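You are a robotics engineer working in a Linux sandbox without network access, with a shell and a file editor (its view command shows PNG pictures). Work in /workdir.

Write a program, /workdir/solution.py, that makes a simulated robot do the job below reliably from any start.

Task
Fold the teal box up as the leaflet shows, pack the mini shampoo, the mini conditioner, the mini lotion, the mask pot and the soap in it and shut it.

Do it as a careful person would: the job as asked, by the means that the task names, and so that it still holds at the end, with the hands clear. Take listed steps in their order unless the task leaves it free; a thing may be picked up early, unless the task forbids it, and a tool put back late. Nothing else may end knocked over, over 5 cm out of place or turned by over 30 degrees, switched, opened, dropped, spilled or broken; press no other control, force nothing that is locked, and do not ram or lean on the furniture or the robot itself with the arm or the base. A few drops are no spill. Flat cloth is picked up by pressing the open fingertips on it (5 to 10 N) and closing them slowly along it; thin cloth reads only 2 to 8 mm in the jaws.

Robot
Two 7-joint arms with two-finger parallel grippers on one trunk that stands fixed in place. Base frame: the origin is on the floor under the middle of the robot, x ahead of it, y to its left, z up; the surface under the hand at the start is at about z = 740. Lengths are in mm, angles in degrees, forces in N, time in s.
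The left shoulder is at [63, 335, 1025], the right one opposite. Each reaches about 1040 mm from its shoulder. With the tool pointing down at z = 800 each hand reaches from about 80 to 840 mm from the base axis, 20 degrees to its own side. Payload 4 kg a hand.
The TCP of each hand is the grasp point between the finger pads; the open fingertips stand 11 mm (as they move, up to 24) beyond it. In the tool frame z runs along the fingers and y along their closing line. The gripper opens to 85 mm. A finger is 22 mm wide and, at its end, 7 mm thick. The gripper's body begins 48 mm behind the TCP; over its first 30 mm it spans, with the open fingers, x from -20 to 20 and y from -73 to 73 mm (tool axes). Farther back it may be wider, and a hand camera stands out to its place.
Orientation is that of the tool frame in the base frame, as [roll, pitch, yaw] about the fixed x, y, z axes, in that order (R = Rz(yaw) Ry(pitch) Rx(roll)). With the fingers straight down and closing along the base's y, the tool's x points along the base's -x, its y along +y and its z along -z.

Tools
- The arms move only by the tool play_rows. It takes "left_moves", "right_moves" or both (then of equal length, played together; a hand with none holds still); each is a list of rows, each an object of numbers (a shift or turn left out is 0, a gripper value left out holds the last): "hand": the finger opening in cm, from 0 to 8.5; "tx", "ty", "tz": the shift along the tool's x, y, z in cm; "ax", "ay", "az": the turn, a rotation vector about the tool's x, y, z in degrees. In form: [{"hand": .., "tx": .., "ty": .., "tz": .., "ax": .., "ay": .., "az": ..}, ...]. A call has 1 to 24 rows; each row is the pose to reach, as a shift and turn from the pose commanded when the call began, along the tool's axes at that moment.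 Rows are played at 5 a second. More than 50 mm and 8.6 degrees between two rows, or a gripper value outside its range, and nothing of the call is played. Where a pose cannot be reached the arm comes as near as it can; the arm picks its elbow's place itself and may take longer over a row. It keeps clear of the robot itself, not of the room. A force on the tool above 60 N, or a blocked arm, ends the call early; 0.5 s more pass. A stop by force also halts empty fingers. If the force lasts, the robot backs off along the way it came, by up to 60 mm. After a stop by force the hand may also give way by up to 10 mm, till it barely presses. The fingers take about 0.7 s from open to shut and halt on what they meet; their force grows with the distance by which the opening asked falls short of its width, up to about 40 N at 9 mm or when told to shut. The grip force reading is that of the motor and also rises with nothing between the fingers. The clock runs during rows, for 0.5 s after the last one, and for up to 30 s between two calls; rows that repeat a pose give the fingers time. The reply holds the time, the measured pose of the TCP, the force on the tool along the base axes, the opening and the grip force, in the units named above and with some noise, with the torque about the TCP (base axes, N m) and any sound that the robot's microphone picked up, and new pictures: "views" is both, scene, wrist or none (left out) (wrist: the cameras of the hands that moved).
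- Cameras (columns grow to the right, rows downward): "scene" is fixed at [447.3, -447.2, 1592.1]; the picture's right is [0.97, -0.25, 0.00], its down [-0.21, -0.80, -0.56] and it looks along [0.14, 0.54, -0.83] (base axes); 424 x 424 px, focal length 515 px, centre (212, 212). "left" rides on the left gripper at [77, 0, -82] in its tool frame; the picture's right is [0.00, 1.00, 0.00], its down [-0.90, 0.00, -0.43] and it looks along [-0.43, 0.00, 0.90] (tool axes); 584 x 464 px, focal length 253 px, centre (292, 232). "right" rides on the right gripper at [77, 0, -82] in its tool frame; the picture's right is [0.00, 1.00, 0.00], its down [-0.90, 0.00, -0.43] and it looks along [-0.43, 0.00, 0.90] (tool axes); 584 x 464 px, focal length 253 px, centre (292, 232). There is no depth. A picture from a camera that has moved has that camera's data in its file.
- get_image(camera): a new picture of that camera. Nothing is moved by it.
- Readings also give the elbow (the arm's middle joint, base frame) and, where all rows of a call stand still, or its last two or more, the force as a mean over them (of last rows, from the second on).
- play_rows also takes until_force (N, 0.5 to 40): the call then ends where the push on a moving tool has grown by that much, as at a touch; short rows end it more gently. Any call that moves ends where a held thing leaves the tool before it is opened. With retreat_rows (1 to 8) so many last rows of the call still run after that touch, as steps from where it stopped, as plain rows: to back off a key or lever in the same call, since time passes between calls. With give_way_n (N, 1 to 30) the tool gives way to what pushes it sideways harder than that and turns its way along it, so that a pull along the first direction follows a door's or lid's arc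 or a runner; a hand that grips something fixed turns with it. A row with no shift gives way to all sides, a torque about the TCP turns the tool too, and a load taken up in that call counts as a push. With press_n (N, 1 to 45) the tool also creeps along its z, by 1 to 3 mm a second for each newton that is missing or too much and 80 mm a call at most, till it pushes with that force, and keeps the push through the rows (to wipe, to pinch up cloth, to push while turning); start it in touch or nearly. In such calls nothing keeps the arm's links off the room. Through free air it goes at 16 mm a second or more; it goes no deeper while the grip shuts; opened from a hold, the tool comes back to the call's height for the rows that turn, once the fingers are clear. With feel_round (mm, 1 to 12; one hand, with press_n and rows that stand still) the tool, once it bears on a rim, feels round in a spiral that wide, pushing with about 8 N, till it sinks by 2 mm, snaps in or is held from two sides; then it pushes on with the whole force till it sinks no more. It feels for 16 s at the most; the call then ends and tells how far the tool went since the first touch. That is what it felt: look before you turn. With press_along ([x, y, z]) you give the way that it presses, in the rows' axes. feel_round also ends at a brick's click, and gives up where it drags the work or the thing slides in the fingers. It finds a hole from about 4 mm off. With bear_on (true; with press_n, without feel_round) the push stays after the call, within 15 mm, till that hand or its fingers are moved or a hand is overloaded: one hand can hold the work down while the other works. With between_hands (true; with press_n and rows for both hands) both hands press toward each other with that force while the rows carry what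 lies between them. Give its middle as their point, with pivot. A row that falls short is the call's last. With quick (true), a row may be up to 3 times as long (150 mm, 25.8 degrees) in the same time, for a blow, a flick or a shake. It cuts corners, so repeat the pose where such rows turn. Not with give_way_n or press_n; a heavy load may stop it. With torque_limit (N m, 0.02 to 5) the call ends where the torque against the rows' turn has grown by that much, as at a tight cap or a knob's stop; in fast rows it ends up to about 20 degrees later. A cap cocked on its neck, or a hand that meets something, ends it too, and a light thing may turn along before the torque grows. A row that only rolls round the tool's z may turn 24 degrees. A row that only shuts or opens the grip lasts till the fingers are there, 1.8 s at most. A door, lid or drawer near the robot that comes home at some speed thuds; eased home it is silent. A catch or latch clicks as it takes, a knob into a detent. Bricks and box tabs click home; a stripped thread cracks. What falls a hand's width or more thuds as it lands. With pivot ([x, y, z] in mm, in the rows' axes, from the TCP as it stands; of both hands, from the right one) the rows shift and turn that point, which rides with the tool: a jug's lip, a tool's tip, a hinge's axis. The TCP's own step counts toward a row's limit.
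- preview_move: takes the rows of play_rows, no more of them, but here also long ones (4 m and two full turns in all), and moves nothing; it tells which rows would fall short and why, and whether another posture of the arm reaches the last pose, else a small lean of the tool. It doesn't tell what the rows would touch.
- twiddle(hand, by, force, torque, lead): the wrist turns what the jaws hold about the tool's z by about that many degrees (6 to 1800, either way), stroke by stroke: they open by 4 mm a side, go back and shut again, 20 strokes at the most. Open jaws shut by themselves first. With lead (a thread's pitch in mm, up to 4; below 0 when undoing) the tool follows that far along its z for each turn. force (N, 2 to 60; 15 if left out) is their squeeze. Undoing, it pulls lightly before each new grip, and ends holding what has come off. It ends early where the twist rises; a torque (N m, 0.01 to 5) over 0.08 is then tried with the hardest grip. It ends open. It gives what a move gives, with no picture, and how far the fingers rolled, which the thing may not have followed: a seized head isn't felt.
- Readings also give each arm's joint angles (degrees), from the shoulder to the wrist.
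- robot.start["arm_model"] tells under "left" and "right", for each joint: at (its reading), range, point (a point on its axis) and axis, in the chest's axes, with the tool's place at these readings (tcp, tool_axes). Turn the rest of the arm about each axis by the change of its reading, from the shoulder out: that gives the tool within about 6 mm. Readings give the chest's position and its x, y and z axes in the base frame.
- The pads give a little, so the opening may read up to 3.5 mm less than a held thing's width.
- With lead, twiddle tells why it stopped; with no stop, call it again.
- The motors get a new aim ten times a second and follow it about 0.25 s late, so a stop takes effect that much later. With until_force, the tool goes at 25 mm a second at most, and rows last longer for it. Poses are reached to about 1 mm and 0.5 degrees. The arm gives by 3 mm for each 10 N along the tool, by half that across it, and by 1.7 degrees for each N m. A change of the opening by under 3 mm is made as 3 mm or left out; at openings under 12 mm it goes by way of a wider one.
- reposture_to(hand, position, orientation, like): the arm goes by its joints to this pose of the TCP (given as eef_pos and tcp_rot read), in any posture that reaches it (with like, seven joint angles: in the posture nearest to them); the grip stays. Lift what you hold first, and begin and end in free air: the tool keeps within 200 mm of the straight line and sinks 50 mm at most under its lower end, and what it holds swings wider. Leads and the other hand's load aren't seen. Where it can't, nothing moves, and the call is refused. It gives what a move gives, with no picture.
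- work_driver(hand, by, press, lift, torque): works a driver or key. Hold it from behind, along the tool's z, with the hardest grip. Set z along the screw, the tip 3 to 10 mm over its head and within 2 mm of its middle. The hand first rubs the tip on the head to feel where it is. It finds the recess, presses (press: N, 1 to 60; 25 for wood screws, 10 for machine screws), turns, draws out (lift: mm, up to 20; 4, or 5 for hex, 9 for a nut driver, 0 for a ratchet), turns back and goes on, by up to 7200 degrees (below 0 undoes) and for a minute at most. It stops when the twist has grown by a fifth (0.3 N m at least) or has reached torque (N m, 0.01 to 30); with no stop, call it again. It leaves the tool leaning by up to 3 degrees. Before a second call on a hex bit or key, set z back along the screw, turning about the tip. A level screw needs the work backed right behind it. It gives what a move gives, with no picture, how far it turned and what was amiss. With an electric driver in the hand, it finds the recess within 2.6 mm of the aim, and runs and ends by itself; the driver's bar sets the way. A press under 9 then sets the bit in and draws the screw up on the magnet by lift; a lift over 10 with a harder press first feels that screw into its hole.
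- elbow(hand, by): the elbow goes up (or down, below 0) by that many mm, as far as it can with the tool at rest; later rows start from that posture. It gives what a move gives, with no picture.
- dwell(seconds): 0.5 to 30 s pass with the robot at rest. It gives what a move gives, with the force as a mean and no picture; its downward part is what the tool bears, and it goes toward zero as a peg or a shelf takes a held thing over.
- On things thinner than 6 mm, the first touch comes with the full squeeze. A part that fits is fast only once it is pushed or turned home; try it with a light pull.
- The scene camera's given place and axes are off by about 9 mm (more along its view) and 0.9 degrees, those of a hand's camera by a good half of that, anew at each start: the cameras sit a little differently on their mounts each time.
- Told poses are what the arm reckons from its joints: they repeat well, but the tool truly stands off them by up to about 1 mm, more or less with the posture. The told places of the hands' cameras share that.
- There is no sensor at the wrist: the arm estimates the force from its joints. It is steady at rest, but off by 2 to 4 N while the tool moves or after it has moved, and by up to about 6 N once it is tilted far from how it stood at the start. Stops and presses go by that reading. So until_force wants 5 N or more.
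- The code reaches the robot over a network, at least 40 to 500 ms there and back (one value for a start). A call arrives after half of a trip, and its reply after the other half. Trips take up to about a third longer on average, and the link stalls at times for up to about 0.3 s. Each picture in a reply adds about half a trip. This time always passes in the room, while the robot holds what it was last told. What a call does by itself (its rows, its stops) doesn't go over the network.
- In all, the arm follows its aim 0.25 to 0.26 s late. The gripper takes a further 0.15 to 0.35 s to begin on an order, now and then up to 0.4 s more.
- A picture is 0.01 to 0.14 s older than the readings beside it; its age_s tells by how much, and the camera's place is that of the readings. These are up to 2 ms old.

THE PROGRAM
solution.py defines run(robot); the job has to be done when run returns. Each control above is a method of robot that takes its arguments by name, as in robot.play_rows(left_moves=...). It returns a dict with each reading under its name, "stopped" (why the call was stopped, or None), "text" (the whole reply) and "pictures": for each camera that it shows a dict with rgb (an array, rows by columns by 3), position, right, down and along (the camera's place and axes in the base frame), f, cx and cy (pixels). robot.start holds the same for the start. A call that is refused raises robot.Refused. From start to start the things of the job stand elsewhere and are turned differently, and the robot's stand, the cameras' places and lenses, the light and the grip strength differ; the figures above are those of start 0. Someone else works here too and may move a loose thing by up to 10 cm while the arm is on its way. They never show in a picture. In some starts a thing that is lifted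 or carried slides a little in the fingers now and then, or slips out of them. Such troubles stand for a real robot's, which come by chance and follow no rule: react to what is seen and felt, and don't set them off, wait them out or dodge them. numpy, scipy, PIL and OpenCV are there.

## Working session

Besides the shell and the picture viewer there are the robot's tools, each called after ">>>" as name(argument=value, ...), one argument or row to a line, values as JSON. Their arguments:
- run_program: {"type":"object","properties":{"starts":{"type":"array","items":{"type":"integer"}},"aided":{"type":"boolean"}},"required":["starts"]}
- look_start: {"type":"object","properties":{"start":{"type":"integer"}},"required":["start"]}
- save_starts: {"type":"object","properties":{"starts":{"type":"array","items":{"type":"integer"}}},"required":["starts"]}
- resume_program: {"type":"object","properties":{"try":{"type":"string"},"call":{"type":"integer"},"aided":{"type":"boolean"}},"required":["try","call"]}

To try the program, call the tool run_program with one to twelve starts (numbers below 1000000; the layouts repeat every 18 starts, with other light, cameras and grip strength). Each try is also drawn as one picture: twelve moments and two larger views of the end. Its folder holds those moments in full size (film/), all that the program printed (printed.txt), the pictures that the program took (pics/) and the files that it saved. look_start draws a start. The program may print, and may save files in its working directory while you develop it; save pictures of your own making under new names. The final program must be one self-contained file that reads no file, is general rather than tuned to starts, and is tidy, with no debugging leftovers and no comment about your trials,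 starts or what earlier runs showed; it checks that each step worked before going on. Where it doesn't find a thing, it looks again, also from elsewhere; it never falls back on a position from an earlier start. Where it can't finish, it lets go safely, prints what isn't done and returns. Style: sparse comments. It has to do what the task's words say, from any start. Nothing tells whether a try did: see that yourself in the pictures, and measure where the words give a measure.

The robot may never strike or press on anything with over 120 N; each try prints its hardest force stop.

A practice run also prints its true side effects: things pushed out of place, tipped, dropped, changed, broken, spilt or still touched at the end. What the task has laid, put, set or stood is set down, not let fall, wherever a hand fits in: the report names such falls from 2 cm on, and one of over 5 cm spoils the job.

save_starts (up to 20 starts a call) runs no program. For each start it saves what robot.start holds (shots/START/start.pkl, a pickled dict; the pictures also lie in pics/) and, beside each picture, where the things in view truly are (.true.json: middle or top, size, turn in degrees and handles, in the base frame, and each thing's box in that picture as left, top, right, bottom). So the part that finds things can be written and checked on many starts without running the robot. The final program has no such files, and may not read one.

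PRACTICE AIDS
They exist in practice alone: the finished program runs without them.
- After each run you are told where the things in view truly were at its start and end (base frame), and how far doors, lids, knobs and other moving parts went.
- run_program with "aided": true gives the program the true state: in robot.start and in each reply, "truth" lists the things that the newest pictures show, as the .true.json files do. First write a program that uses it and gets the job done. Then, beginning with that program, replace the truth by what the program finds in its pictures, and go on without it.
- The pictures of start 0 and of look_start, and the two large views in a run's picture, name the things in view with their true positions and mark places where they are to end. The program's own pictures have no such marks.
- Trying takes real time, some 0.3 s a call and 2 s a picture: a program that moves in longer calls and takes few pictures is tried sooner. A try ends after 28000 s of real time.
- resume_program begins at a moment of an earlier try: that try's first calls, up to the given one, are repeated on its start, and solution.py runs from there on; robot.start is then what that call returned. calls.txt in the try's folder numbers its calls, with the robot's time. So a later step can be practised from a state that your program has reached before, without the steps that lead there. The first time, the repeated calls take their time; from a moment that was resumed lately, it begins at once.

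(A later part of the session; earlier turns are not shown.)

```bash
cd /workdir; ls; ls dev; wc -l dev/*.py; ls runs | tail -20
```

```text
__pycache__
dev
pics
runs
shots
solution.py
start0
base0.py
carton.py
dbg.py
e1.py
e2.py
e3.py
e4.py
e5.py
kin.py
layouts.py
mk.sh
r.py
rect.py
rig.py
show.sh
t1.py
x1.py
x2.py
x3.py
x4.py
x5.py
x6.py
x7.py
x8.py
x9.py
   81 dev/base0.py
   60 dev/carton.py
   39 dev/dbg.py
    9 dev/e1.py
   31 dev/e2.py
   31 dev/e3.py
   30 dev/e4.py
   33 dev/e5.py
   78 dev/kin.py
   38 dev/layouts.py
   22 dev/r.py
   10 dev/rect.py
  159 dev/rig.py
   15 dev/t1.py
  104 dev/x1.py
   21 dev/x2.py
  136 dev/x3.py
   65 dev/x4.py
   62 dev/x5.py
   28 dev/x6.py
   61 dev/x7.py
  111 dev/x8.py
   57 dev/x9.py
 1281 total
038_start8
039_start8
040_start8
041_start8
042_start26
042_start44
042_start62
042_start8
043_start8
044_start8
045_start8
046_start0
046_start1
046_start2
046_start3
046_start4
046_start5
046_start6
046_start7
046_start8
```

```bash
cd /workdir/dev; cat kin.py rig.py carton.py dbg.py
```

```text
import numpy as np
import cv2
from scipy.spatial.transform import Rotation

HANDS = ("left", "right")
UP = np.array([0.0, 0.0, 1.0])


def unit(v):
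    v = np.asarray(v, float)
    return v / np.linalg.norm(v)


def rot(axis, degrees):
    return cv2.Rodrigues(unit(axis) * np.radians(degrees))[0]


def rotvec(R):
    return np.degrees(Rotation.from_matrix(R).as_rotvec())


def from_rotvec(w):
    return cv2.Rodrigues(np.radians(np.asarray(w, float)))[0]


def wrap(degrees):
    return (degrees + 180.0) % 360.0 - 180.0


def tool_frame(along, camera):
    """Tool axes with the fingers along `along` and the camera on the side `camera`."""
    z = unit(along)
    x = unit(np.asarray(camera, float) - z * np.dot(camera, z))
    return np.column_stack([x, np.cross(z, x), z])


def tip_length(gap):
    """How far the fingertips stand beyond the TCP at this opening."""
    return 11.2 + 0.885 * (np.sqrt(57.15 ** 2 - (gap / 2 - 4.9) ** 2) - 43.04)


class Chain:
    """Kinematics of one arm."""

    def __init__(self, model, chest, axes):
        axes = np.array(axes, float).T
        self.at = np.array(model["at"], float)
        self.range = np.array(model["range"], float)
        self.point = np.array(model["point"]) @ axes.T + chest
        self.axis = np.array([unit(axes @ a) for a in model["axis"]])
        self.tcp = axes @ model["tcp"] + chest
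        self.tool = Rotation.from_matrix(axes @ np.array(model["tool_axes"]).T).as_matrix()

    def forward(self, q):
        R, t = np.eye(3), np.zeros(3)
        points, axes = np.zeros((7, 3)), np.zeros((7, 3))
        for i in range(7):
            points[i], axes[i] = R @ self.point[i] + t, R @ self.axis[i]
            turn = from_rotvec(axes[i] * (q[i] - self.at[i]))
            R, t = turn @ R, turn @ (t - points[i]) + points[i]
        return R @ self.tcp + t, R @ self.tool, points, axes

    def solve(self, p, R, q, rounds=40):
        """The joint angles nearest to q for a pose, limits aside, and the error left (mm)."""
        q = np.array(q, float)
        for _ in range(rounds):
            p1, R1, points, axes = self.forward(q)
            e = np.r_[(p - p1) / 300.0, np.radians(rotvec(R @ R1.T))]
            size = np.linalg.norm(e)
            if size < 1e-3:
                break
            J = np.vstack([np.cross(axes, p1 - points).T / 300.0, axes.T])
            step = J.T @ np.linalg.solve(J @ J.T + 2e-3 * np.eye(6), e * min(1.0, 0.3 / size))
            q += np.degrees(step)
        return q, 300.0 * size

    def margin(self, q):
        return np.minimum(q - self.range[:, 0], self.range[:, 1] - q)


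class Trouble(Exception):
    pass


class Hand:
    """One arm: its readings, and the pose it was last told to take."""

    def __init__(self, rig, name):
        start = rig.robot.start
        self.rig, self.name = rig, name
        self.side = 1.0 if name == "left" else -1.0
        self.chain = Chain(start["arm_model"][name], np.array(start["chest position"]), start["chest axes"])
        self.aim = self.pose()
        self.opening = min(self.read("finger_gap"), 85.0)
        self.bearing = False

    def read(self, what):
        return np.array(self.rig.last[f"{self.name}_{what}"], float)

    def pose(self):
        return self.read("eef_pos"), Rotation.from_euler("xyz", self.read("tcp_rot"), degrees=True).as_matrix()

    def tip(self):
        p, R = self.pose()
        return p + R[:, 2] * tip_length(self.opening)

    def aimed_tip(self):
        return self.aim[0] + self.aim[1][:, 2] * tip_length(self.opening)

    def sync(self, slack=1.2):
        p, R = self.pose()
        if np.linalg.norm(p - self.aim[0]) > slack or np.linalg.norm(rotvec(R.T @ self.aim[1])) > 0.7:
            self.aim = (p, R)

    def rows(self, way, step=40.0, turn=8.0):
        """Cuts a way of (fingertip, orientation) points into rows of TCP poses."""
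        tip, R = self.aimed_tip(), self.aim[1]
        length, out = tip_length(self.opening), []
        for goal, G in way:
            goal, G = tip if goal is None else np.asarray(goal, float), R if G is None else G
            w = rotvec(G @ R.T)
            n = int(np.ceil(max(np.linalg.norm(goal - tip) / step, np.linalg.norm(w) / turn, 1.0) - 1e-6))
            for k in np.arange(1, n + 1) / n:
                Rk = from_rotvec(w * k) @ R
                out.append((tip + (goal - tip) * k - Rk[:, 2] * length, Rk))
            tip, R = goal, G
        return out

    def move(self, way, step=40.0, turn=8.0, gap=None, **options):
        self.opening = self.opening if gap is None else gap
        return self.rig.play({self: self.rows(way, step, turn)}, {self: gap}, **options)

    def go(self, tip=None, R=None, **options):
        return self.move([(tip, R)], **options)

    def shift(self, by, **options):
        return self.go(self.aimed_tip() + by, **options)

    def wait(self, rows=3, **options):
        return self.move([(None, None)] * rows, **options)

    def settle(self, tip, R=None):
        """Moves in free air until the measured fingertip is at `tip`."""
        R = self.aim[1] if R is None else R
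        for _ in range(3):
            self.sync()
            if np.linalg.norm(self.tip() - tip) < 1.2:
                return
            self.go(tip, R, step=15.0)
        if np.linalg.norm(self.tip() - tip) > 4.0:
            raise Trouble(f"the {self.name} hand cannot reach {np.round(tip)}")

    def trace(self, rows, q=None):
        """Joint angles along the rows, and their least margin to a limit (negative: out of reach)."""
        q = self.read("joint angles") if q is None else q
        least = 180.0
        for p, R in rows:
            q, error = self.chain.solve(p, R, q)
            least = min(least, self.chain.margin(q).min() if error < 2.0 else -error)
        return q, least

    def crossing(self, tip, R, height):
        """A way over `height` to a pose, turning the wrist whichever way its joints allow."""
        start, R0 = self.aimed_tip(), self.aim[1]
        a, b = start.copy(), np.array(tip, float)
        a[2], b[2] = max(a[2], height), max(b[2], height)
        yaw = lambda M: np.degrees(np.arctan2(M[1, 0], M[0, 0]))
        short = wrap(yaw(R) - yaw(R0))
        best = None
        for spin in (short, short - np.copysign(360.0, short)):
            tilt = rotvec(rot(UP, -spin) @ R @ R0.T)
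            n = int(abs(spin) // 60) + 1
            way = [(a, R0)] * int(a[2] > start[2] + 1)
            way += [(a + (b - a) * k, rot(UP, spin * k) @ from_rotvec(tilt * k) @ R0) for k in np.arange(1, n + 1) / n]
            way += [(tip, R)] * int(b[2] > tip[2] + 1)
            least = self.trace(self.rows(way, 80.0, 20.0))[1]
            if best is None or least > best[0]:
                best = (least, way)
            if least > 5.0:
                break
        return best[1]

    def travel(self, tip, R, height, gap=None, **options):
        self.sync()
        self.opening = self.opening if gap is None else gap
        self.move(self.crossing(tip, R, height), step=42.0, gap=gap, **options)
        self.settle(np.asarray(tip, float), R)

    def touch(self, by, force=5.0):
        """Moves until something is felt; tells whether it was."""
        return bool(self.shift(by, step=10.0, until_force=force)["stopped"])

    def bear(self, force, lean=(0.0, 0.0, 0.0)):
        """Presses straight down and keeps doing so; `lean` is the sideways push wanted."""
        rest = self.read("force")
        down = list(self.aim[1].T @ -UP)
        self.wait(4, press_n=force, press_along=down, bear_on=True)
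        for _ in range(2):
            drag = (self.read("force") - rest + lean) * [1, 1, 0]
            if np.linalg.norm(drag) < 2.5:
                break
            self.move([(self.aimed_tip() + drag / 2.2, None), (None, None)], press_n=force, press_along=down, bear_on=True)
        self.bearing = True


class Rig:
    def __init__(self, robot):
        self.robot, self.last = robot, robot.start
        self.left, self.right = Hand(self, "left"), Hand(self, "right")
        self.hands = (self.left, self.right)

    def play(self, rows, gaps=None, views=None, **options):
        total = max(len(r) for r in rows.values())
        rows = {hand: r + r[-1:] * (total - len(r)) for hand, r in rows.items()}
        for first in range(0, total, 24):
            call = dict(options)
            for hand, poses in rows.items():
                p0, R0 = hand.aim
                gap = (gaps or {}).get(hand)
                moves = []
                for p, R in poses[first:first + 24]:
                    values = np.r_[R0.T @ (p - p0) / 10.0, rotvec(R0.T @ R)]
                    moves.append({k: round(float(v), 3) for k, v in zip(("tx", "ty", "tz", "ax", "ay", "az"), values)})
                    if gap is not None:
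                        moves[-1]["hand"] = round(gap / 10.0, 2)
                call[hand.name + "_moves"] = moves
            if views and first + 24 >= total:
                call["views"] = views
            self.last = self.robot.play_rows(**call)
            stopped = self.last["stopped"]
            for hand, poses in rows.items():
                hand.bearing = False
                hand.aim = hand.pose() if stopped or "press_n" in options else poses[first:first + 24][-1]
            if stopped:
                if "as much as was asked" not in stopped: log("STOP", stopped)
                break
        return self.last


TABLE = 740.0
CARD = 3.0


def mirrored(half):
    return half + [(-x, y) for x, y in reversed(half)]


def panel_table():
    """name: (parent, a point of its crease, the way it reaches out when flat, outline), in the flat blank."""
    panels = {
        "base": (None, (0, 0), (0, 1), mirrored([(116.5, -76.5), (116.5, 76.5)])),
        "front wall": ("base", (0, -76.5), (0, -1), mirrored([(116.0, -127.7), (116.0, -76.5)])),
        "wall top": ("front wall", (0, -127.7), (0, -1), mirrored([(112.0, -134.5), (112.0, -127.7)])),
        "inner wall": ("wall top", (0, -134.5), (0, -1), mirrored([(110.0, -182.0), (112.0, -134.5)])),
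        "back wall": ("base", (0, 76.5), (0, 1), mirrored([(114.5, 76.5), (114.5, 127.5)])),
        "lid": ("back wall", (0, 127.5), (0, 1), mirrored([(112.3, 127.5), (112.3, 270.6)])),
        "lid flap": ("lid", (0, 270.6), (0, 1), mirrored([(106.0, 270.6), (95.0, 314.0)])),
    }
    for name, s in (("right", 1), ("left", -1)):
        flip = lambda points: [(s * x, y) for x, y in points][::s]
        panels[f"{name} side"] = ("base", (s * 116.5, 0), (s, 0), flip([(116.5, -73), (167.5, -73), (167.5, 73), (116.5, 73)]))
        ear = [(119.5, 73), (166, 73), (166, 112), (156, 131.5), (119.5, 131.5)]
        panels[f"{name} back ear"] = (f"{name} side", (s * 142.5, 73), (0, 1), flip(ear))
        panels[f"{name} front ear"] = (f"{name} side", (s * 142.5, -73), (0, -1), flip([(x, -y) for x, y in ear[::-1]]))
        wing = [(112.3, 134), (122, 137), (135, 148), (154, 180), (154, 247), (112.3, 264)]
        panels[f"{name} lid wing"] = ("lid", (s * 112.3, 199), (s, 0), flip(wing))
    return panels


PANELS = panel_table()


class Carton:
    """The box: where it lies and how far each crease is folded."""

    def __init__(self, x, y, yaw):
        self.x, self.y, self.yaw = x, y, yaw
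        self.angle = dict.fromkeys(PANELS, 0.0)

    def way(self, x, y, z=0.0):
        return rot(UP, self.yaw) @ np.array([x, y, z], float)

    def at(self, x, y, z=0.0):
        return np.array([self.x, self.y, TABLE]) + self.way(x, y, z)

    def local(self, p):
        return (np.asarray(p) - self.at(0, 0)) @ rot(UP, self.yaw)

    def placing(self, name, angles=None):
        """Rotation and shift that take a point of the flat blank (mid-card at z = 0) to the room."""
        if name == "base":
            return rot(UP, self.yaw), self.at(0, 0, CARD / 2)
        parent, crease, out, _ = PANELS[name]
        R, t = self.placing(parent, angles)
        turn = rot([out[1], -out[0], 0], (angles or {}).get(name, self.angle[name]))
        crease = np.array([*crease, 0.0])
        return R @ turn, t + R @ (crease - turn @ crease)


np.set_printoptions(precision=1, suppress=True, linewidth=250)
_LOG = open("log.txt", "w")
def log(*a): print(*a, file=_LOG, flush=True)
def truth(r): return {t["name"]: t for t in r.get("truth", [])}
SHORT = {k: "".join(w[0] for w in k.split()) for k in PANELS}
def true_update(rig, box):
    T = truth(rig.last)
    if "teal box" in T:
        box.x, box.y = T["teal box"]["centre"][:2]; box.yaw = T["teal box"]["yaw"]
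    for k, v in T.items():
        if "now" in v: box.angle[k[9:]] = v["now"]
def state(tag, rig, box, hands=None):
    T = truth(rig.last); b = T.get("teal box", {})
    s = f"{tag:16s} t={rig.last['time']:.0f} box={b.get('centre')},{b.get('yaw')},{b.get('tilt')} "
    s += " ".join(f"{SHORT[k[9:]]}={v['now']:.0f}" for k, v in sorted(T.items()) if "now" in v and abs(v["now"]) >= 0.5)
    for h in hands or rig.hands:
        s += f" |{h.name[0]} {box.local(h.tip())} F{rot(UP, box.yaw).T @ h.read('force')}"
    snd = [l for l in rig.last["text"].split("\n") if not l.startswith(("left_", "right_", "time", "chest", "left joints", "right joints", "taken", "stopped"))]
    snd += [f"{k}={v}" for k, v in rig.last.items() if not k.startswith(("left", "right", "time", "chest", "text", "pictures", "truth", "stopped", "arm_model", "taken", "heard"))]
    log(s, *snd)
def snap(rig, *cams):
    for c in cams or ("scene",): rig.last = {**rig.last, **rig.robot.get_image(camera=c)}
def resume(robot, start=8):
    import pickle
    log(list(robot.start.keys()))
    first = dict(robot.start)
    if "arm_model" not in first:
        first["arm_model"] = pickle.load(open(f"/workdir/shots/{start}/start.pkl", "rb"))["arm_model"]
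    first.update(robot.dwell(seconds=0.5))
    robot.start = first
    rig = Rig(robot); box = Carton(0, 0, 0)
    for h in rig.hands:
        if h.opening < 3: h.opening = 0.0
    for c in ("left", "right", "scene"):
        snap(rig, c); true_update(rig, box)
    state("resume", rig, box)
    return rig, box
```

```bash
cd /workdir/dev; cat x3.py x4.py x5.py x7.py x9.py r.py; cat mk.sh show.sh
```

```text
FINGERTIP = np.array([(sx * 11.0, sy * y, z) for sx in (1, -1) for sy in (1, -1) for y, z in ((6.0, 0.0), (12.4, -7.0))])


def against(point, normal, R):
    """Where the tip of the shut fingers is when they touch a face at `point`."""
    corners = FINGERTIP @ R.T
    depth = corners @ normal
    weight = np.exp(-(depth - depth.min()) / 2.0)
    corner = weight @ corners / weight.sum()
    return point - corner - normal * (depth.min() - corner @ normal)


def flap_tip(box, name, angles, R, overlap=18.0, along=0.0):
    """The fingertip's place for pushing a panel near its edge, and the panel's outer normal."""
    Rp, t = box.placing(name, angles)
    _, crease, out, outline = PANELS[name]
    out = np.array([*out, 0.0])
    length = max((np.array(outline) - crease) @ out[:2])
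    edge = Rp @ (np.array([*crease, 0.0]) + out * length + np.cross(UP, out) * along) + t
    e, n = Rp @ out, -Rp[:, 2]
    if n[2] < 0 and e[2] > 0:
        level = unit(n * [1, 1, 0])
        tip = edge + level * (12.4 + 1.5 * e[2]) - UP * overlap
    else:
        tip = against(edge - e * (overlap - 7.0) + n * 1.5, n, R)
    tip[2] = max(tip[2], TABLE + 4.0)
    return tip, n


def dwell(rig, seconds):
    rig.last = rig.robot.dwell(seconds=seconds)


def hold(rig, box, hand, x, y, away, camera, force=30, lean=(0, 0, 0), tilt=25):
    R = tool_frame(-UP - away * np.tan(np.radians(tilt)), camera)
    hand.travel(box.at(x, y, 18), R, TABLE + 100, gap=0)
    hand.touch(-25 * UP)
    hand.bear(force, np.array(lean))
    true_update(rig, box); state("hold", rig, box)


def let_go(rig, box, hand):
    hand.shift(30 * UP, step=10); hand.sync()


def prise(rig, box, hand, R, crease, out, L, force, upto):
    edge = crease + out * L
    hand.travel(edge + out * 12 + 8 * UP, R, TABLE + 90, gap=0)
    hand.touch(-15 * UP)
    z = hand.tip()[2]
    p = edge + out * 5; p[2] = z
    hand.go(p, step=4)
    along = list(R.T @ -out)
    hand.wait(4, press_n=force, press_along=along); state("pressed", rig, box)
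    p = hand.aimed_tip()
    way = [(p + L * (out * (np.cos(t) - 1) + UP * np.sin(t)), None) for t in np.radians(np.linspace(0, upto, 16)[1:])]
    hand.move(way, press_n=force, press_along=along); state("prised", rig, box)
    hand.shift(out * 35, step=10); hand.sync()
    true_update(rig, box); state("free", rig, box)


def fold(rig, box, hand, name, upto, seconds):
    R = hand.aim[1]
    t0 = box.angle[name]
    out = box.way(*PANELS[name][2])
    p = flap_tip(box, name, {name: t0}, R)[0]
    hand.go(p + out * 10, step=15); hand.settle(p + out * 10)
    way = []
    for t in np.arange(t0, upto, 8).tolist() + [upto]:
        p, n = flap_tip(box, name, {name: t}, R)
        way.append((p - n * (t > 90) * 2, None))
    hand.move(way, step=10); true_update(rig, box); state("folded %d" % upto, rig, box)
    dwell(rig, seconds); state("dwelt", rig, box)
    back = [(flap_tip(box, name, {name: t}, R)[0], None) for t in np.arange(upto, upto * .45, -10)]
    hand.move(back, step=12); hand.shift(out * 10); hand.sync(); true_update(rig, box); state("free", rig, box)


def ear_tip(box, name, R, deg, side=90, r=48, z=18):
    Rp, t = box.placing(name, {name: deg, PANELS[name][0]: side})
    _, crease, out, _ = PANELS[name]
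    c = Rp @ [crease[0], crease[1] + out[1] * r, 0] + t
    n = -unit(Rp[:, 2] * [1, 1, 0])
    p = c + n * (1.5 - (FINGERTIP @ R.T @ n).min())
    p[2] = TABLE + z
    return p, n


def fold_ear(rig, box, hand, name, R, upto, seconds):
    p, n = ear_tip(box, name, R, 0)
    hand.travel(p + n * 22, R, TABLE + 80, gap=0)
    for a, b in ((0, 30), (30, 70), (70, 110), (110, upto)):
        hand.move([(ear_tip(box, name, R, t)[0], None) for t in np.arange(a, b, 10).tolist() + [b]], step=12); state("ear %d" % b, rig, box)
    dwell(rig, seconds)
    hand.move([(ear_tip(box, name, R, t)[0], None) for t in np.arange(upto, upto * .4, -12)] + [(None, None)])
    hand.shift(60 * UP); true_update(rig, box); state("free", rig, box)


def home(rig):
    for h in rig.hands:
        R = tool_frame(-UP, [0, -h.side, 0]); p = np.array([450, h.side * 280, 950.])
        rig.last = rig.robot.reposture_to(hand=h.name, position=list(p), orientation=list(Rotation.from_matrix(R).as_euler("xyz", degrees=True)), like=[-18, 23, -41, 102, 17, 60, 61])
        h.aim = h.pose(); log(h.name, h.read("joint angles"))


def look(rig, box, *cams):
    snap(rig, *cams); true_update(rig, box); state("look", rig, box)


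def sides(rig, box, F, K):
    for name, s, pusher, holder in (("right side", 1, K, F), ("left side", -1, F, K)):
        out = box.way(s, 0)
        cam = box.way(0, 1) * (1 if pusher is F else -1)
        hold(rig, box, holder, -s * 60, 0, cam, -cam, 35, lean=out * 4)
        R = tool_frame(-UP, cam)
        prise(rig, box, pusher, R, box.at(s * 116.5, 0), out, 51, 15, 48)
        look(rig, box, pusher.name)
        fold(rig, box, pusher, name, 156, 4)
        pusher.travel(box.at(s * 130, 0, 150) - cam * 100, R, TABLE + 100)
        let_go(rig, box, holder)
        holder.travel(box.at(0, 0, 150) + cam * 200, holder.aim[1], TABLE + 100)
    look(rig, box, "left", "right")


def ears(rig, box, F, K):
    for end, sy, pusher, holder in (("back", 1, K, F), ("front", -1, F, K)):
        hold(rig, box, holder, 0, -sy * 40, box.way(0, -sy), box.way(-1, 0), 25)
        R = tool_frame(-UP, box.way(-1, 0))
        for nm in ("right", "left"):
            fold_ear(rig, box, pusher, f"{nm} {end} ear", R, 162 if end == "back" else 156, 4)
        pusher.travel(box.at(0, sy * 200, 150), R, TABLE + 100)
        look(rig, box, pusher.name, holder.name)
        if end == "back":
            let_go(rig, box, holder)
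            holder.travel(box.at(0, -200, 150), holder.aim[1], TABLE + 100)


def leaning(way, degrees, camera):
    return tool_frame(-UP - way * np.tan(np.radians(degrees)), camera)


def lift_edge(rig, box, hand, R, edge, out, force, path):
    hand.travel(edge + out * 14 + 8 * UP, R, TABLE + 90, gap=0)
    hand.touch(-15 * UP)
    p = edge + out * 6; p[2] = hand.tip()[2]
    hand.go(p, step=4)
    hand.wait(4, press_n=force, press_along=list(R.T @ -out)); state("pressed", rig, box)
    p = hand.aimed_tip()
    for a, z in path:
        hand.go(p - out * a + UP * z, step=3.5); state("lift", rig, box, [hand])
    hand.shift(out * 50, step=10); hand.sync()
    true_update(rig, box); state("free", rig, box)


def front(rig, box, F, K):
    out = box.way(0, -1)
    let_go(rig, box, K)
    hold(rig, box, K, 0, 0, -out, -out, 40, lean=out * 5, tilt=30)
    R = tool_frame(-UP, box.way(-1, 0))
    lift_edge(rig, box, F, R, box.at(0, -182.5), out, 15, [(1.3, 11), (4.3, 24), (9, 33), (14, 38), (22, 42), (32, 45)])
    look(rig, box, "left")
    R = leaning(out, 15, out)
    A = lambda t, a, b: {"front wall": t, "wall top": a, "inner wall": b}
    corner = lambda y, z: against(box.at(0, y, z), out, R)
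    F.travel(corner(-192, 8), R, TABLE + 40)
    for y, z in ((-178, 9), (-165, 16), (-150, 26), (-135, 35), (-126, 36), (-127, 25), (-128, 14)):
        F.go(corner(y, z), step=6); state("curl", rig, box, [F])
    F.touch(-15 * UP); state("down", rig, box, [F])
    F.wait(4, press_n=22, press_along=list(R.T @ -out)); state("pressed", rig, box)
    p = F.aimed_tip()
    for t in (5, 10, 15, 20, 25, 30, 40, 50, 60):
        F.go(p + 51 * (-out * (1 - np.cos(np.radians(t))) + UP * np.sin(np.radians(t))) - UP * t / 8, step=3.5); state("lift", rig, box, [F])
    F.shift(out * 40, step=10); F.sync(); state("free", rig, box)
    look(rig, box, "left", "right", "scene")


def roll(rig, box, F, K):
    out = box.way(0, -1)
    let_go(rig, box, K)
    hold(rig, box, K, 0, 25, -out, -out, 35, tilt=30)
    def place(fw, wt, iw, d, tilt, gap):
        Rp, t = box.placing("inner wall", {"front wall": fw, "wall top": wt, "inner wall": iw})
        R = leaning(out, tilt, box.way(-1, 0))
        across = out * np.cos(np.radians(tilt)) - UP * np.sin(np.radians(tilt))
        back = 6.0 * np.clip((180 - fw - wt - iw - tilt) / 10, 0, 1)
        p = Rp @ [0, -134.5 - d, -1.5] + t + across * (gap / 2 + back)
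        log("   outer tip", box.local(p + across * gap / 2), "wall at", -78 - 40 / np.tan(np.radians(fw)))
        return p, R
    stages = ((25, 37, 4, 39, 48, 48), (45, 38, 4, 39, 48, 48), (60, 42, 4, 39, 48, 48), (68, 48, 5, 39, 48, 48), (72, 56, 7, 39, 48, 48), (74, 66, 10, 39, 44, 48), (75, 72, 12, 39, 37, 48), (76, 78, 14, 39, 30, 48), (78, 81, 19, 39, 22, 48),
              (80, 82, 24, 39, 16, 45), (83, 81, 33, 39, 8, 45), (85, 80, 42, 39, 0, 41), (87, 80, 52, 39, 0, 35), (88, 82, 62, 40, 0, 28), (89, 84, 72, 41, 0, 20))
    p, R = place(*stages[0])
    F.travel(p + out * 10, R, TABLE + 60, gap=48)
    for s in stages[1:]:
        F.move([place(*s)], step=8, turn=4, gap=s[5]); state(str(s), rig, box); log("   gap", F.read("finger_gap"), F.read("grip_force"))
    F.move([(box.at(0, -73, 11), None)] * 4, gap=0); state("pinch", rig, box); log(rig.last["text"])
    dwell(rig, 2); state("dwelt", rig, box)
    look(rig, box, "left", "right", "scene")
    F.move([(box.at(0, -73, 14), None)] * 4, gap=50); state("open", rig, box)
    F.shift(100 * UP); state("up", rig, box)
    look(rig, box, "left", "right", "scene")


def wings(rig, box, F, K, wing=170, flap=175):
    back = box.way(0, 1)
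    K.travel(box.at(0, 330, 150), K.aim[1], TABLE + 120)
    for name, s in (("right lid wing", 1), ("left lid wing", -1)):
        out = box.way(s, 0)
        hold(rig, box, F, -s * 60, 203, -back, -back, 35, lean=out * 4, tilt=30)
        R = tool_frame(-UP, back)
        prise(rig, box, K, R, box.at(s * 112.3, 203), out, 41.7, 16, 50)
        look(rig, box, "right")
        fold(rig, box, K, name, wing, 4)
        K.travel(box.at(0, 330, 150), R, TABLE + 100)
        let_go(rig, box, F)
    hold(rig, box, F, 0, 160, -back, -back, 45, lean=back * 5, tilt=30)
    R = tool_frame(-UP, box.way(-1, 0))
    prise(rig, box, K, R, box.at(0, 270.6), back, 43.4, 24, 50)
    look(rig, box, "right")
    fold(rig, box, K, "lid flap", flap, 4)
    K.shift(80 * UP)
    let_go(rig, box, F)
    look(rig, box, "left", "right", "scene")


def lid_tip(box, R, bw, lid, d):
    name = "lid" if d > 0 else "back wall"
    Rp, t = box.placing(name, {"back wall": bw, "lid": lid})
    return against(Rp @ [0, 127.5 + d, -1.5] + t, -Rp[:, 2], R)


def back_wall(rig, box, F, K):
    back = box.way(0, 1)
    s = -1
    hold(rig, box, F, -s * 45, 35, -back, -back, 40, tilt=32)
    R = leaning(back, 48, -back)
    p = box.at(s * 111, 176, 16)
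    K.travel(p - R[:, 2] * 55, R, TABLE + 100, gap=30)
    K.go(p, step=15)
    K.move([(p, None)] * 3, gap=0); state("gripped", rig, box, [K]); log(K.read("finger_gap"), K.read("grip_force"))
    hinge = box.at(0, 76.5, 1.5)
    swung = lambda a: (hinge + rot(box.way(1, 0), a) @ (p - hinge), rot(box.way(1, 0), a) @ R)
    for a in (10, 20, 30, 40, 50, 60, 70, 80, 90):
        K.move([swung(a - 5), swung(a)]); state("lift %d" % a, rig, box)
    dwell(rig, 5); log(K.read("joint angles"))
    look(rig, box, "scene")
    K.move([swung(a) for a in (85, 80, 75, 70, 65, 60, 55)]); state("back", rig, box)
    K.move([swung(55)] * 3, gap=30)
    K.shift(-K.aim[1][:, 2] * 60); state("free", rig, box)
    K.shift(UP * 60); K.shift(back * 200)
    let_go(rig, box, F)
    F.shift(100 * UP - back * 50)
    look(rig, box, "left", "right", "scene")


def seat(rig, box, F):
    R = tool_frame(-UP, box.way(-1, 0))
    F.travel(box.at(0, -72.5, 64), R, TABLE + 100, gap=0)
    F.touch(-20 * UP); state("touch", rig, box, [F])
    F.wait(8, press_n=42); state("seat", rig, box, [F])
    F.shift(40 * UP); F.sync()




def crease_inner(rig, box, F, K, force=28):
    out = box.way(0, -1)
    R = tool_frame(-UP, box.way(-1, 0))
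    edge = box.at(0, -182.7)
    F.travel(edge + out * 14 + 8 * UP, R, TABLE + 90, gap=0)
    F.touch(-15 * UP)
    p = edge + out * 6; p[2] = F.tip()[2]
    F.go(p, step=4)
    F.wait(5, press_n=force, press_along=list(R.T @ -out)); state("pressed", rig, box)
    p = F.aimed_tip()
    for a, push, down, s in ((8, 28, 0, 0), (16, 28, 0, 0), (24, 28, 4, 0), (32, 26, 9, 1), (40, 22, 11, 4), (50, 18, 12, 6), (60, 14, 13, 6), (70, 11, 13, 6), (80, 8, 12, 6), (90, 6, 10, 6), (100, 5, 8, 7)):
        t = np.radians(a)
        F.go(p - out * (48.2 * (1 - np.cos(t)) + (push - force) / 1.8) + UP * (48.2 * np.sin(t) + 1.5 * (a > 10) - s - down / 3.3), step=3.5); state("lift %d" % a, rig, box, [F])
    F.shift(out * 30, step=10); F.sync(); state("free", rig, box, [F])
    name = "inner wall"
    for t in (70, 85, 100, 115, 130, 145):
        p, n = flap_tip(box, name, {name: t - 5, "wall top": 5, "front wall": 0}, R, overlap=14)
        F.go(p - n * 2, step=8); state("fold %d" % t, rig, box, [F])
    dwell(rig, 4); state("dwelt", rig, box, [F])
    F.move([(flap_tip(box, name, {name: t, "wall top": 5, "front wall": 0}, R, overlap=14)[0], None) for t in (130, 115, 100, 85, 70)], step=12)
    F.shift(out * 20); F.sync(); state("free", rig, box, [F])


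def raise_front(rig, box, F, K):
    out = box.way(0, -1)
    R = tool_frame(-UP, out)
    edge = box.at(0, -136)
    F.travel(edge + out * 35 + 8 * UP, R, TABLE + 70, gap=0)
    F.touch(-15 * UP)
    p = edge + out * 12; p[2] = F.tip()[2]
    F.go(p, step=6)
    F.wait(5, press_n=24, press_along=list(R.T @ -out)); state("pressed", rig, box)
    p = F.aimed_tip()
    for a, push in ((8, 24), (16, 24), (24, 22), (32, 18), (40, 15), (50, 12), (60, 10), (70, 9)):
        t = np.radians(a)
        F.go(p - out * (58 * (1 - np.cos(t)) + (push - 24) / 1.8) + UP * (58 * np.sin(t) - max(a - 30, 0) * 0.4), step=3.5); state("lift %d" % a, rig, box, [F])
    F.shift(out * 40, step=10); F.sync(); state("free", rig, box, [F])
    F.settle(box.at(0, -146, 32))
    for y in (-120, -105, -95, -90):
        F.go(box.at(0, y, 32), step=8); state("fold %d" % y, rig, box, [F])
    dwell(rig, 3)
    F.shift(out * 55, step=12); F.sync(); state("free", rig, box, [F])
    look(rig, box, "left", "right", "scene")


def cage(rig, box, F, K):
    out = box.way(0, -1)
    let_go(rig, box, K)
    hold(rig, box, K, 0, 25, -out, -out, 35, tilt=30)
    def place(fw, a, tilt, gap):
        Rp, t = box.placing("front wall", {"front wall": fw})
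        across = out * np.cos(np.radians(tilt)) - UP * np.sin(np.radians(tilt))
        return Rp @ [0, -76.5 - a, -1.5] + t - across * gap / 2, leaning(out, tilt, box.way(-1, 0))
    p, R = place(45, 62, 45, 44)
    F.travel(box.at(0, -128, 76), R, TABLE + 76, gap=44); state("near", rig, box)
    F.go(box.at(0, -115, 67), step=8); state("near", rig, box)
    for s in ((45, 62, 45, 44), (53, 52, 45, 44), (60, 44, 45, 44), (75, 42, 42, 44), (87, 39, 30, 44), (88, 38, 20, 44), (88, 37, 11, 41), (88, 30, 0, 36), (88, 17, 0, 30), (88, 8, 0, 25), (88, 7, 0, 18)):
        F.move([place(*s)], step=8, turn=4, gap=s[3]); state(str(s), rig, box); log("   gap", F.read("finger_gap"), F.read("grip_force"), rig.last.get("heard"))
    F.move([(box.at(0, -73, 9), None)] * 4, gap=0); state("pinch", rig, box); log("   gap", F.read("finger_gap"), F.read("grip_force"), rig.last.get("heard"))


def cap_pose(box, rise, f, x, gap):
    """One fingertip x mm down the flap, the other on the lid, which stands `rise` degrees open."""
    angles = {"back wall": 90, "lid": 90 - rise, "lid flap": f}
    Rf, tf = box.placing("lid flap", angles)
    Rl, tl = box.placing("lid", angles)
    low = Rf @ [0, 270.6 + x, -1.5] + tf
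    rel = Rl.T @ (low - tl)
    high = Rl @ [0, rel[1] - np.sqrt(gap ** 2 - (rel[2] + 1.5) ** 2), -1.5] + tl
    across = box.local(high) - box.local(low)
    return low, high, np.degrees(np.arctan2(across[2], across[1]))


def shut3(rig, box, F, K, rest=62):
    back = box.way(0, 1)
    RF = leaning(-back, 50, box.way(-1, 0))
    F.travel(against(box.at(0, -79, 34), -back, RF) - 10 * back, RF, TABLE + 100, gap=0)
    F.shift(10 * back, step=5); state("brace", rig, box)
    R = leaning(back, 55, back)
    p = lid_tip(box, R, 22, 0, 118)
    K.travel(p + back * 50, R, TABLE + 200, gap=0)
    def push(bw, lid, d, lean):
        R = leaning(back, lean, back)
        return lid_tip(box, R, bw, lid, d), R
    K.move([push(*s) for s in ((22, 0, 118, 55), (35, 3, 118, 55), (45, 6, 118, 50), (55, 15, 118, 45), (65, 20, 105, 45), (78, 22, 90, 45), (88, 28, 75, 45), (90, 40, 65, 45), (90, 50, 62, 48), (90, 60, 62, 50), (90, 67, 62, 50))], step=12)
    look(rig, box, "right", "scene")
    F.shift(-back * 40, step=10); state("F away", rig, box)
    g = 42.0
    def cap(rise, f, x):
        low, high, lean = cap_pose(box, rise, f, x, g)
        return (low + high) / 2, leaning(-back, lean, box.way(-1, 0))
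    p, R = cap(28, rest - 15, 18)
    F.go(box.at(0, -130, 125), R, gap=g)
    F.go(p + 8 * UP); F.move([cap(24, rest - 10, 18)], step=5); state("cap", rig, box)
    RK = leaning(back, 35, back)
    K.shift(8 * UP + 8 * back, step=5); state("K off", rig, box)
    K.go(box.at(0, 110, 75), RK)
    stop = against(box.at(0, 78, 44), back, RK)
    K.go(stop + 25 * back); K.go(stop, step=6); state("K stop", rig, box)
    for s in ((23, 65, 20), (22, 75, 22), (21, 85, 23), (21, 95, 24), (21, 106, 24), (18, 106, 24), (15, 104, 22), (12, 100, 17)):
        F.move([cap(*s)], step=5, turn=4); state(str(s), rig, box)
    look(rig, box, "left", "scene")
    low, high, lean = cap_pose(box, 12, 100, 17, g)
    for l in (lean * 2 / 3, lean / 3, 0):
        across = back * np.cos(np.radians(l)) + UP * np.sin(np.radians(l))
        F.go(high - across * g / 2, leaning(-back, l, box.way(-1, 0))); state("roll", rig, box)
    for k in (0.25, 0.5, 0.75, 1.0, 1.1):
        goal = high + (box.at(0, -41, 53) - high) * k
        F.go(goal - back * g / 2 , step=4); state("down", rig, box); log(rig.last.get("heard"))
    dwell(rig, 4)
    K.shift(back * 30, step=6); state("K away", rig, box)
    F.sync()
    for _ in range(4):
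        F.shift(3 * UP, step=4); state("F up", rig, box)
    F.shift(60 * UP - back * 80); F.shift(80 * UP - back * 60); look(rig, box, "left", "right", "scene")
    dwell(rig, 15); state("later", rig, box)


def run(robot):
    import pickle
    rig = Rig(robot)
    shots = []
    def take(tag):
        for c in HANDS:
            r = robot.get_image(camera=c)
            shots.append((tag, c, r["pictures"][c], r.get("truth"), r[c + "_eef_pos"], r[c + "_tcp_rot"], r[c + "_joint angles"]))
    rig.play({h: h.rows([(np.r_[min(h.tip()[0], 470), h.tip()[1], 1075], None)]) for h in rig.hands})
    for h in (rig.right, rig.left):
        R = tool_frame(-UP, [-0.9, -0.45 * h.side, 0]); p = np.array([470, h.side * 240, 1090.])
        rig.last = rig.robot.reposture_to(hand=h.name, position=list(p), orientation=list(Rotation.from_matrix(R).as_euler("xyz", degrees=True)), like=[-18, 23, -41, 90, 17, 75, 130])
        h.aim = h.pose(); log(h.name, h.read("joint angles"), rig.last["time"])
    take(0)
    for k, cam in enumerate(([0.3, -1], [1, 0.3], [0, 1])):
        rig.play({h: h.rows([(None, tool_frame(-UP, [cam[0], cam[1] * h.side, 0])), (None, None)], turn=22) for h in rig.hands})
        log([h.read("joint angles") for h in rig.hands], rig.last["time"])
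        take(k + 1)
    r = robot.get_image(camera="scene"); shots.append((9, "scene", r["pictures"]["scene"], r.get("truth"), 0, 0, 0))
    pickle.dump(shots, open("shots.pkl", "wb"))
#!/bin/bash
cd /workdir/dev; cat "$@" > ../solution.py; python3 -m py_compile ../solution.py
#!/bin/bash
cd /workdir/runs; d=$(ls | tail -1); echo $d; cut -c1-300 $d/log.txt | grep -v "^right_\|^chest\|^left_\|^\['" | sed "${1:-s/xxxx//}"; tail -2 $d/calls.txt
```

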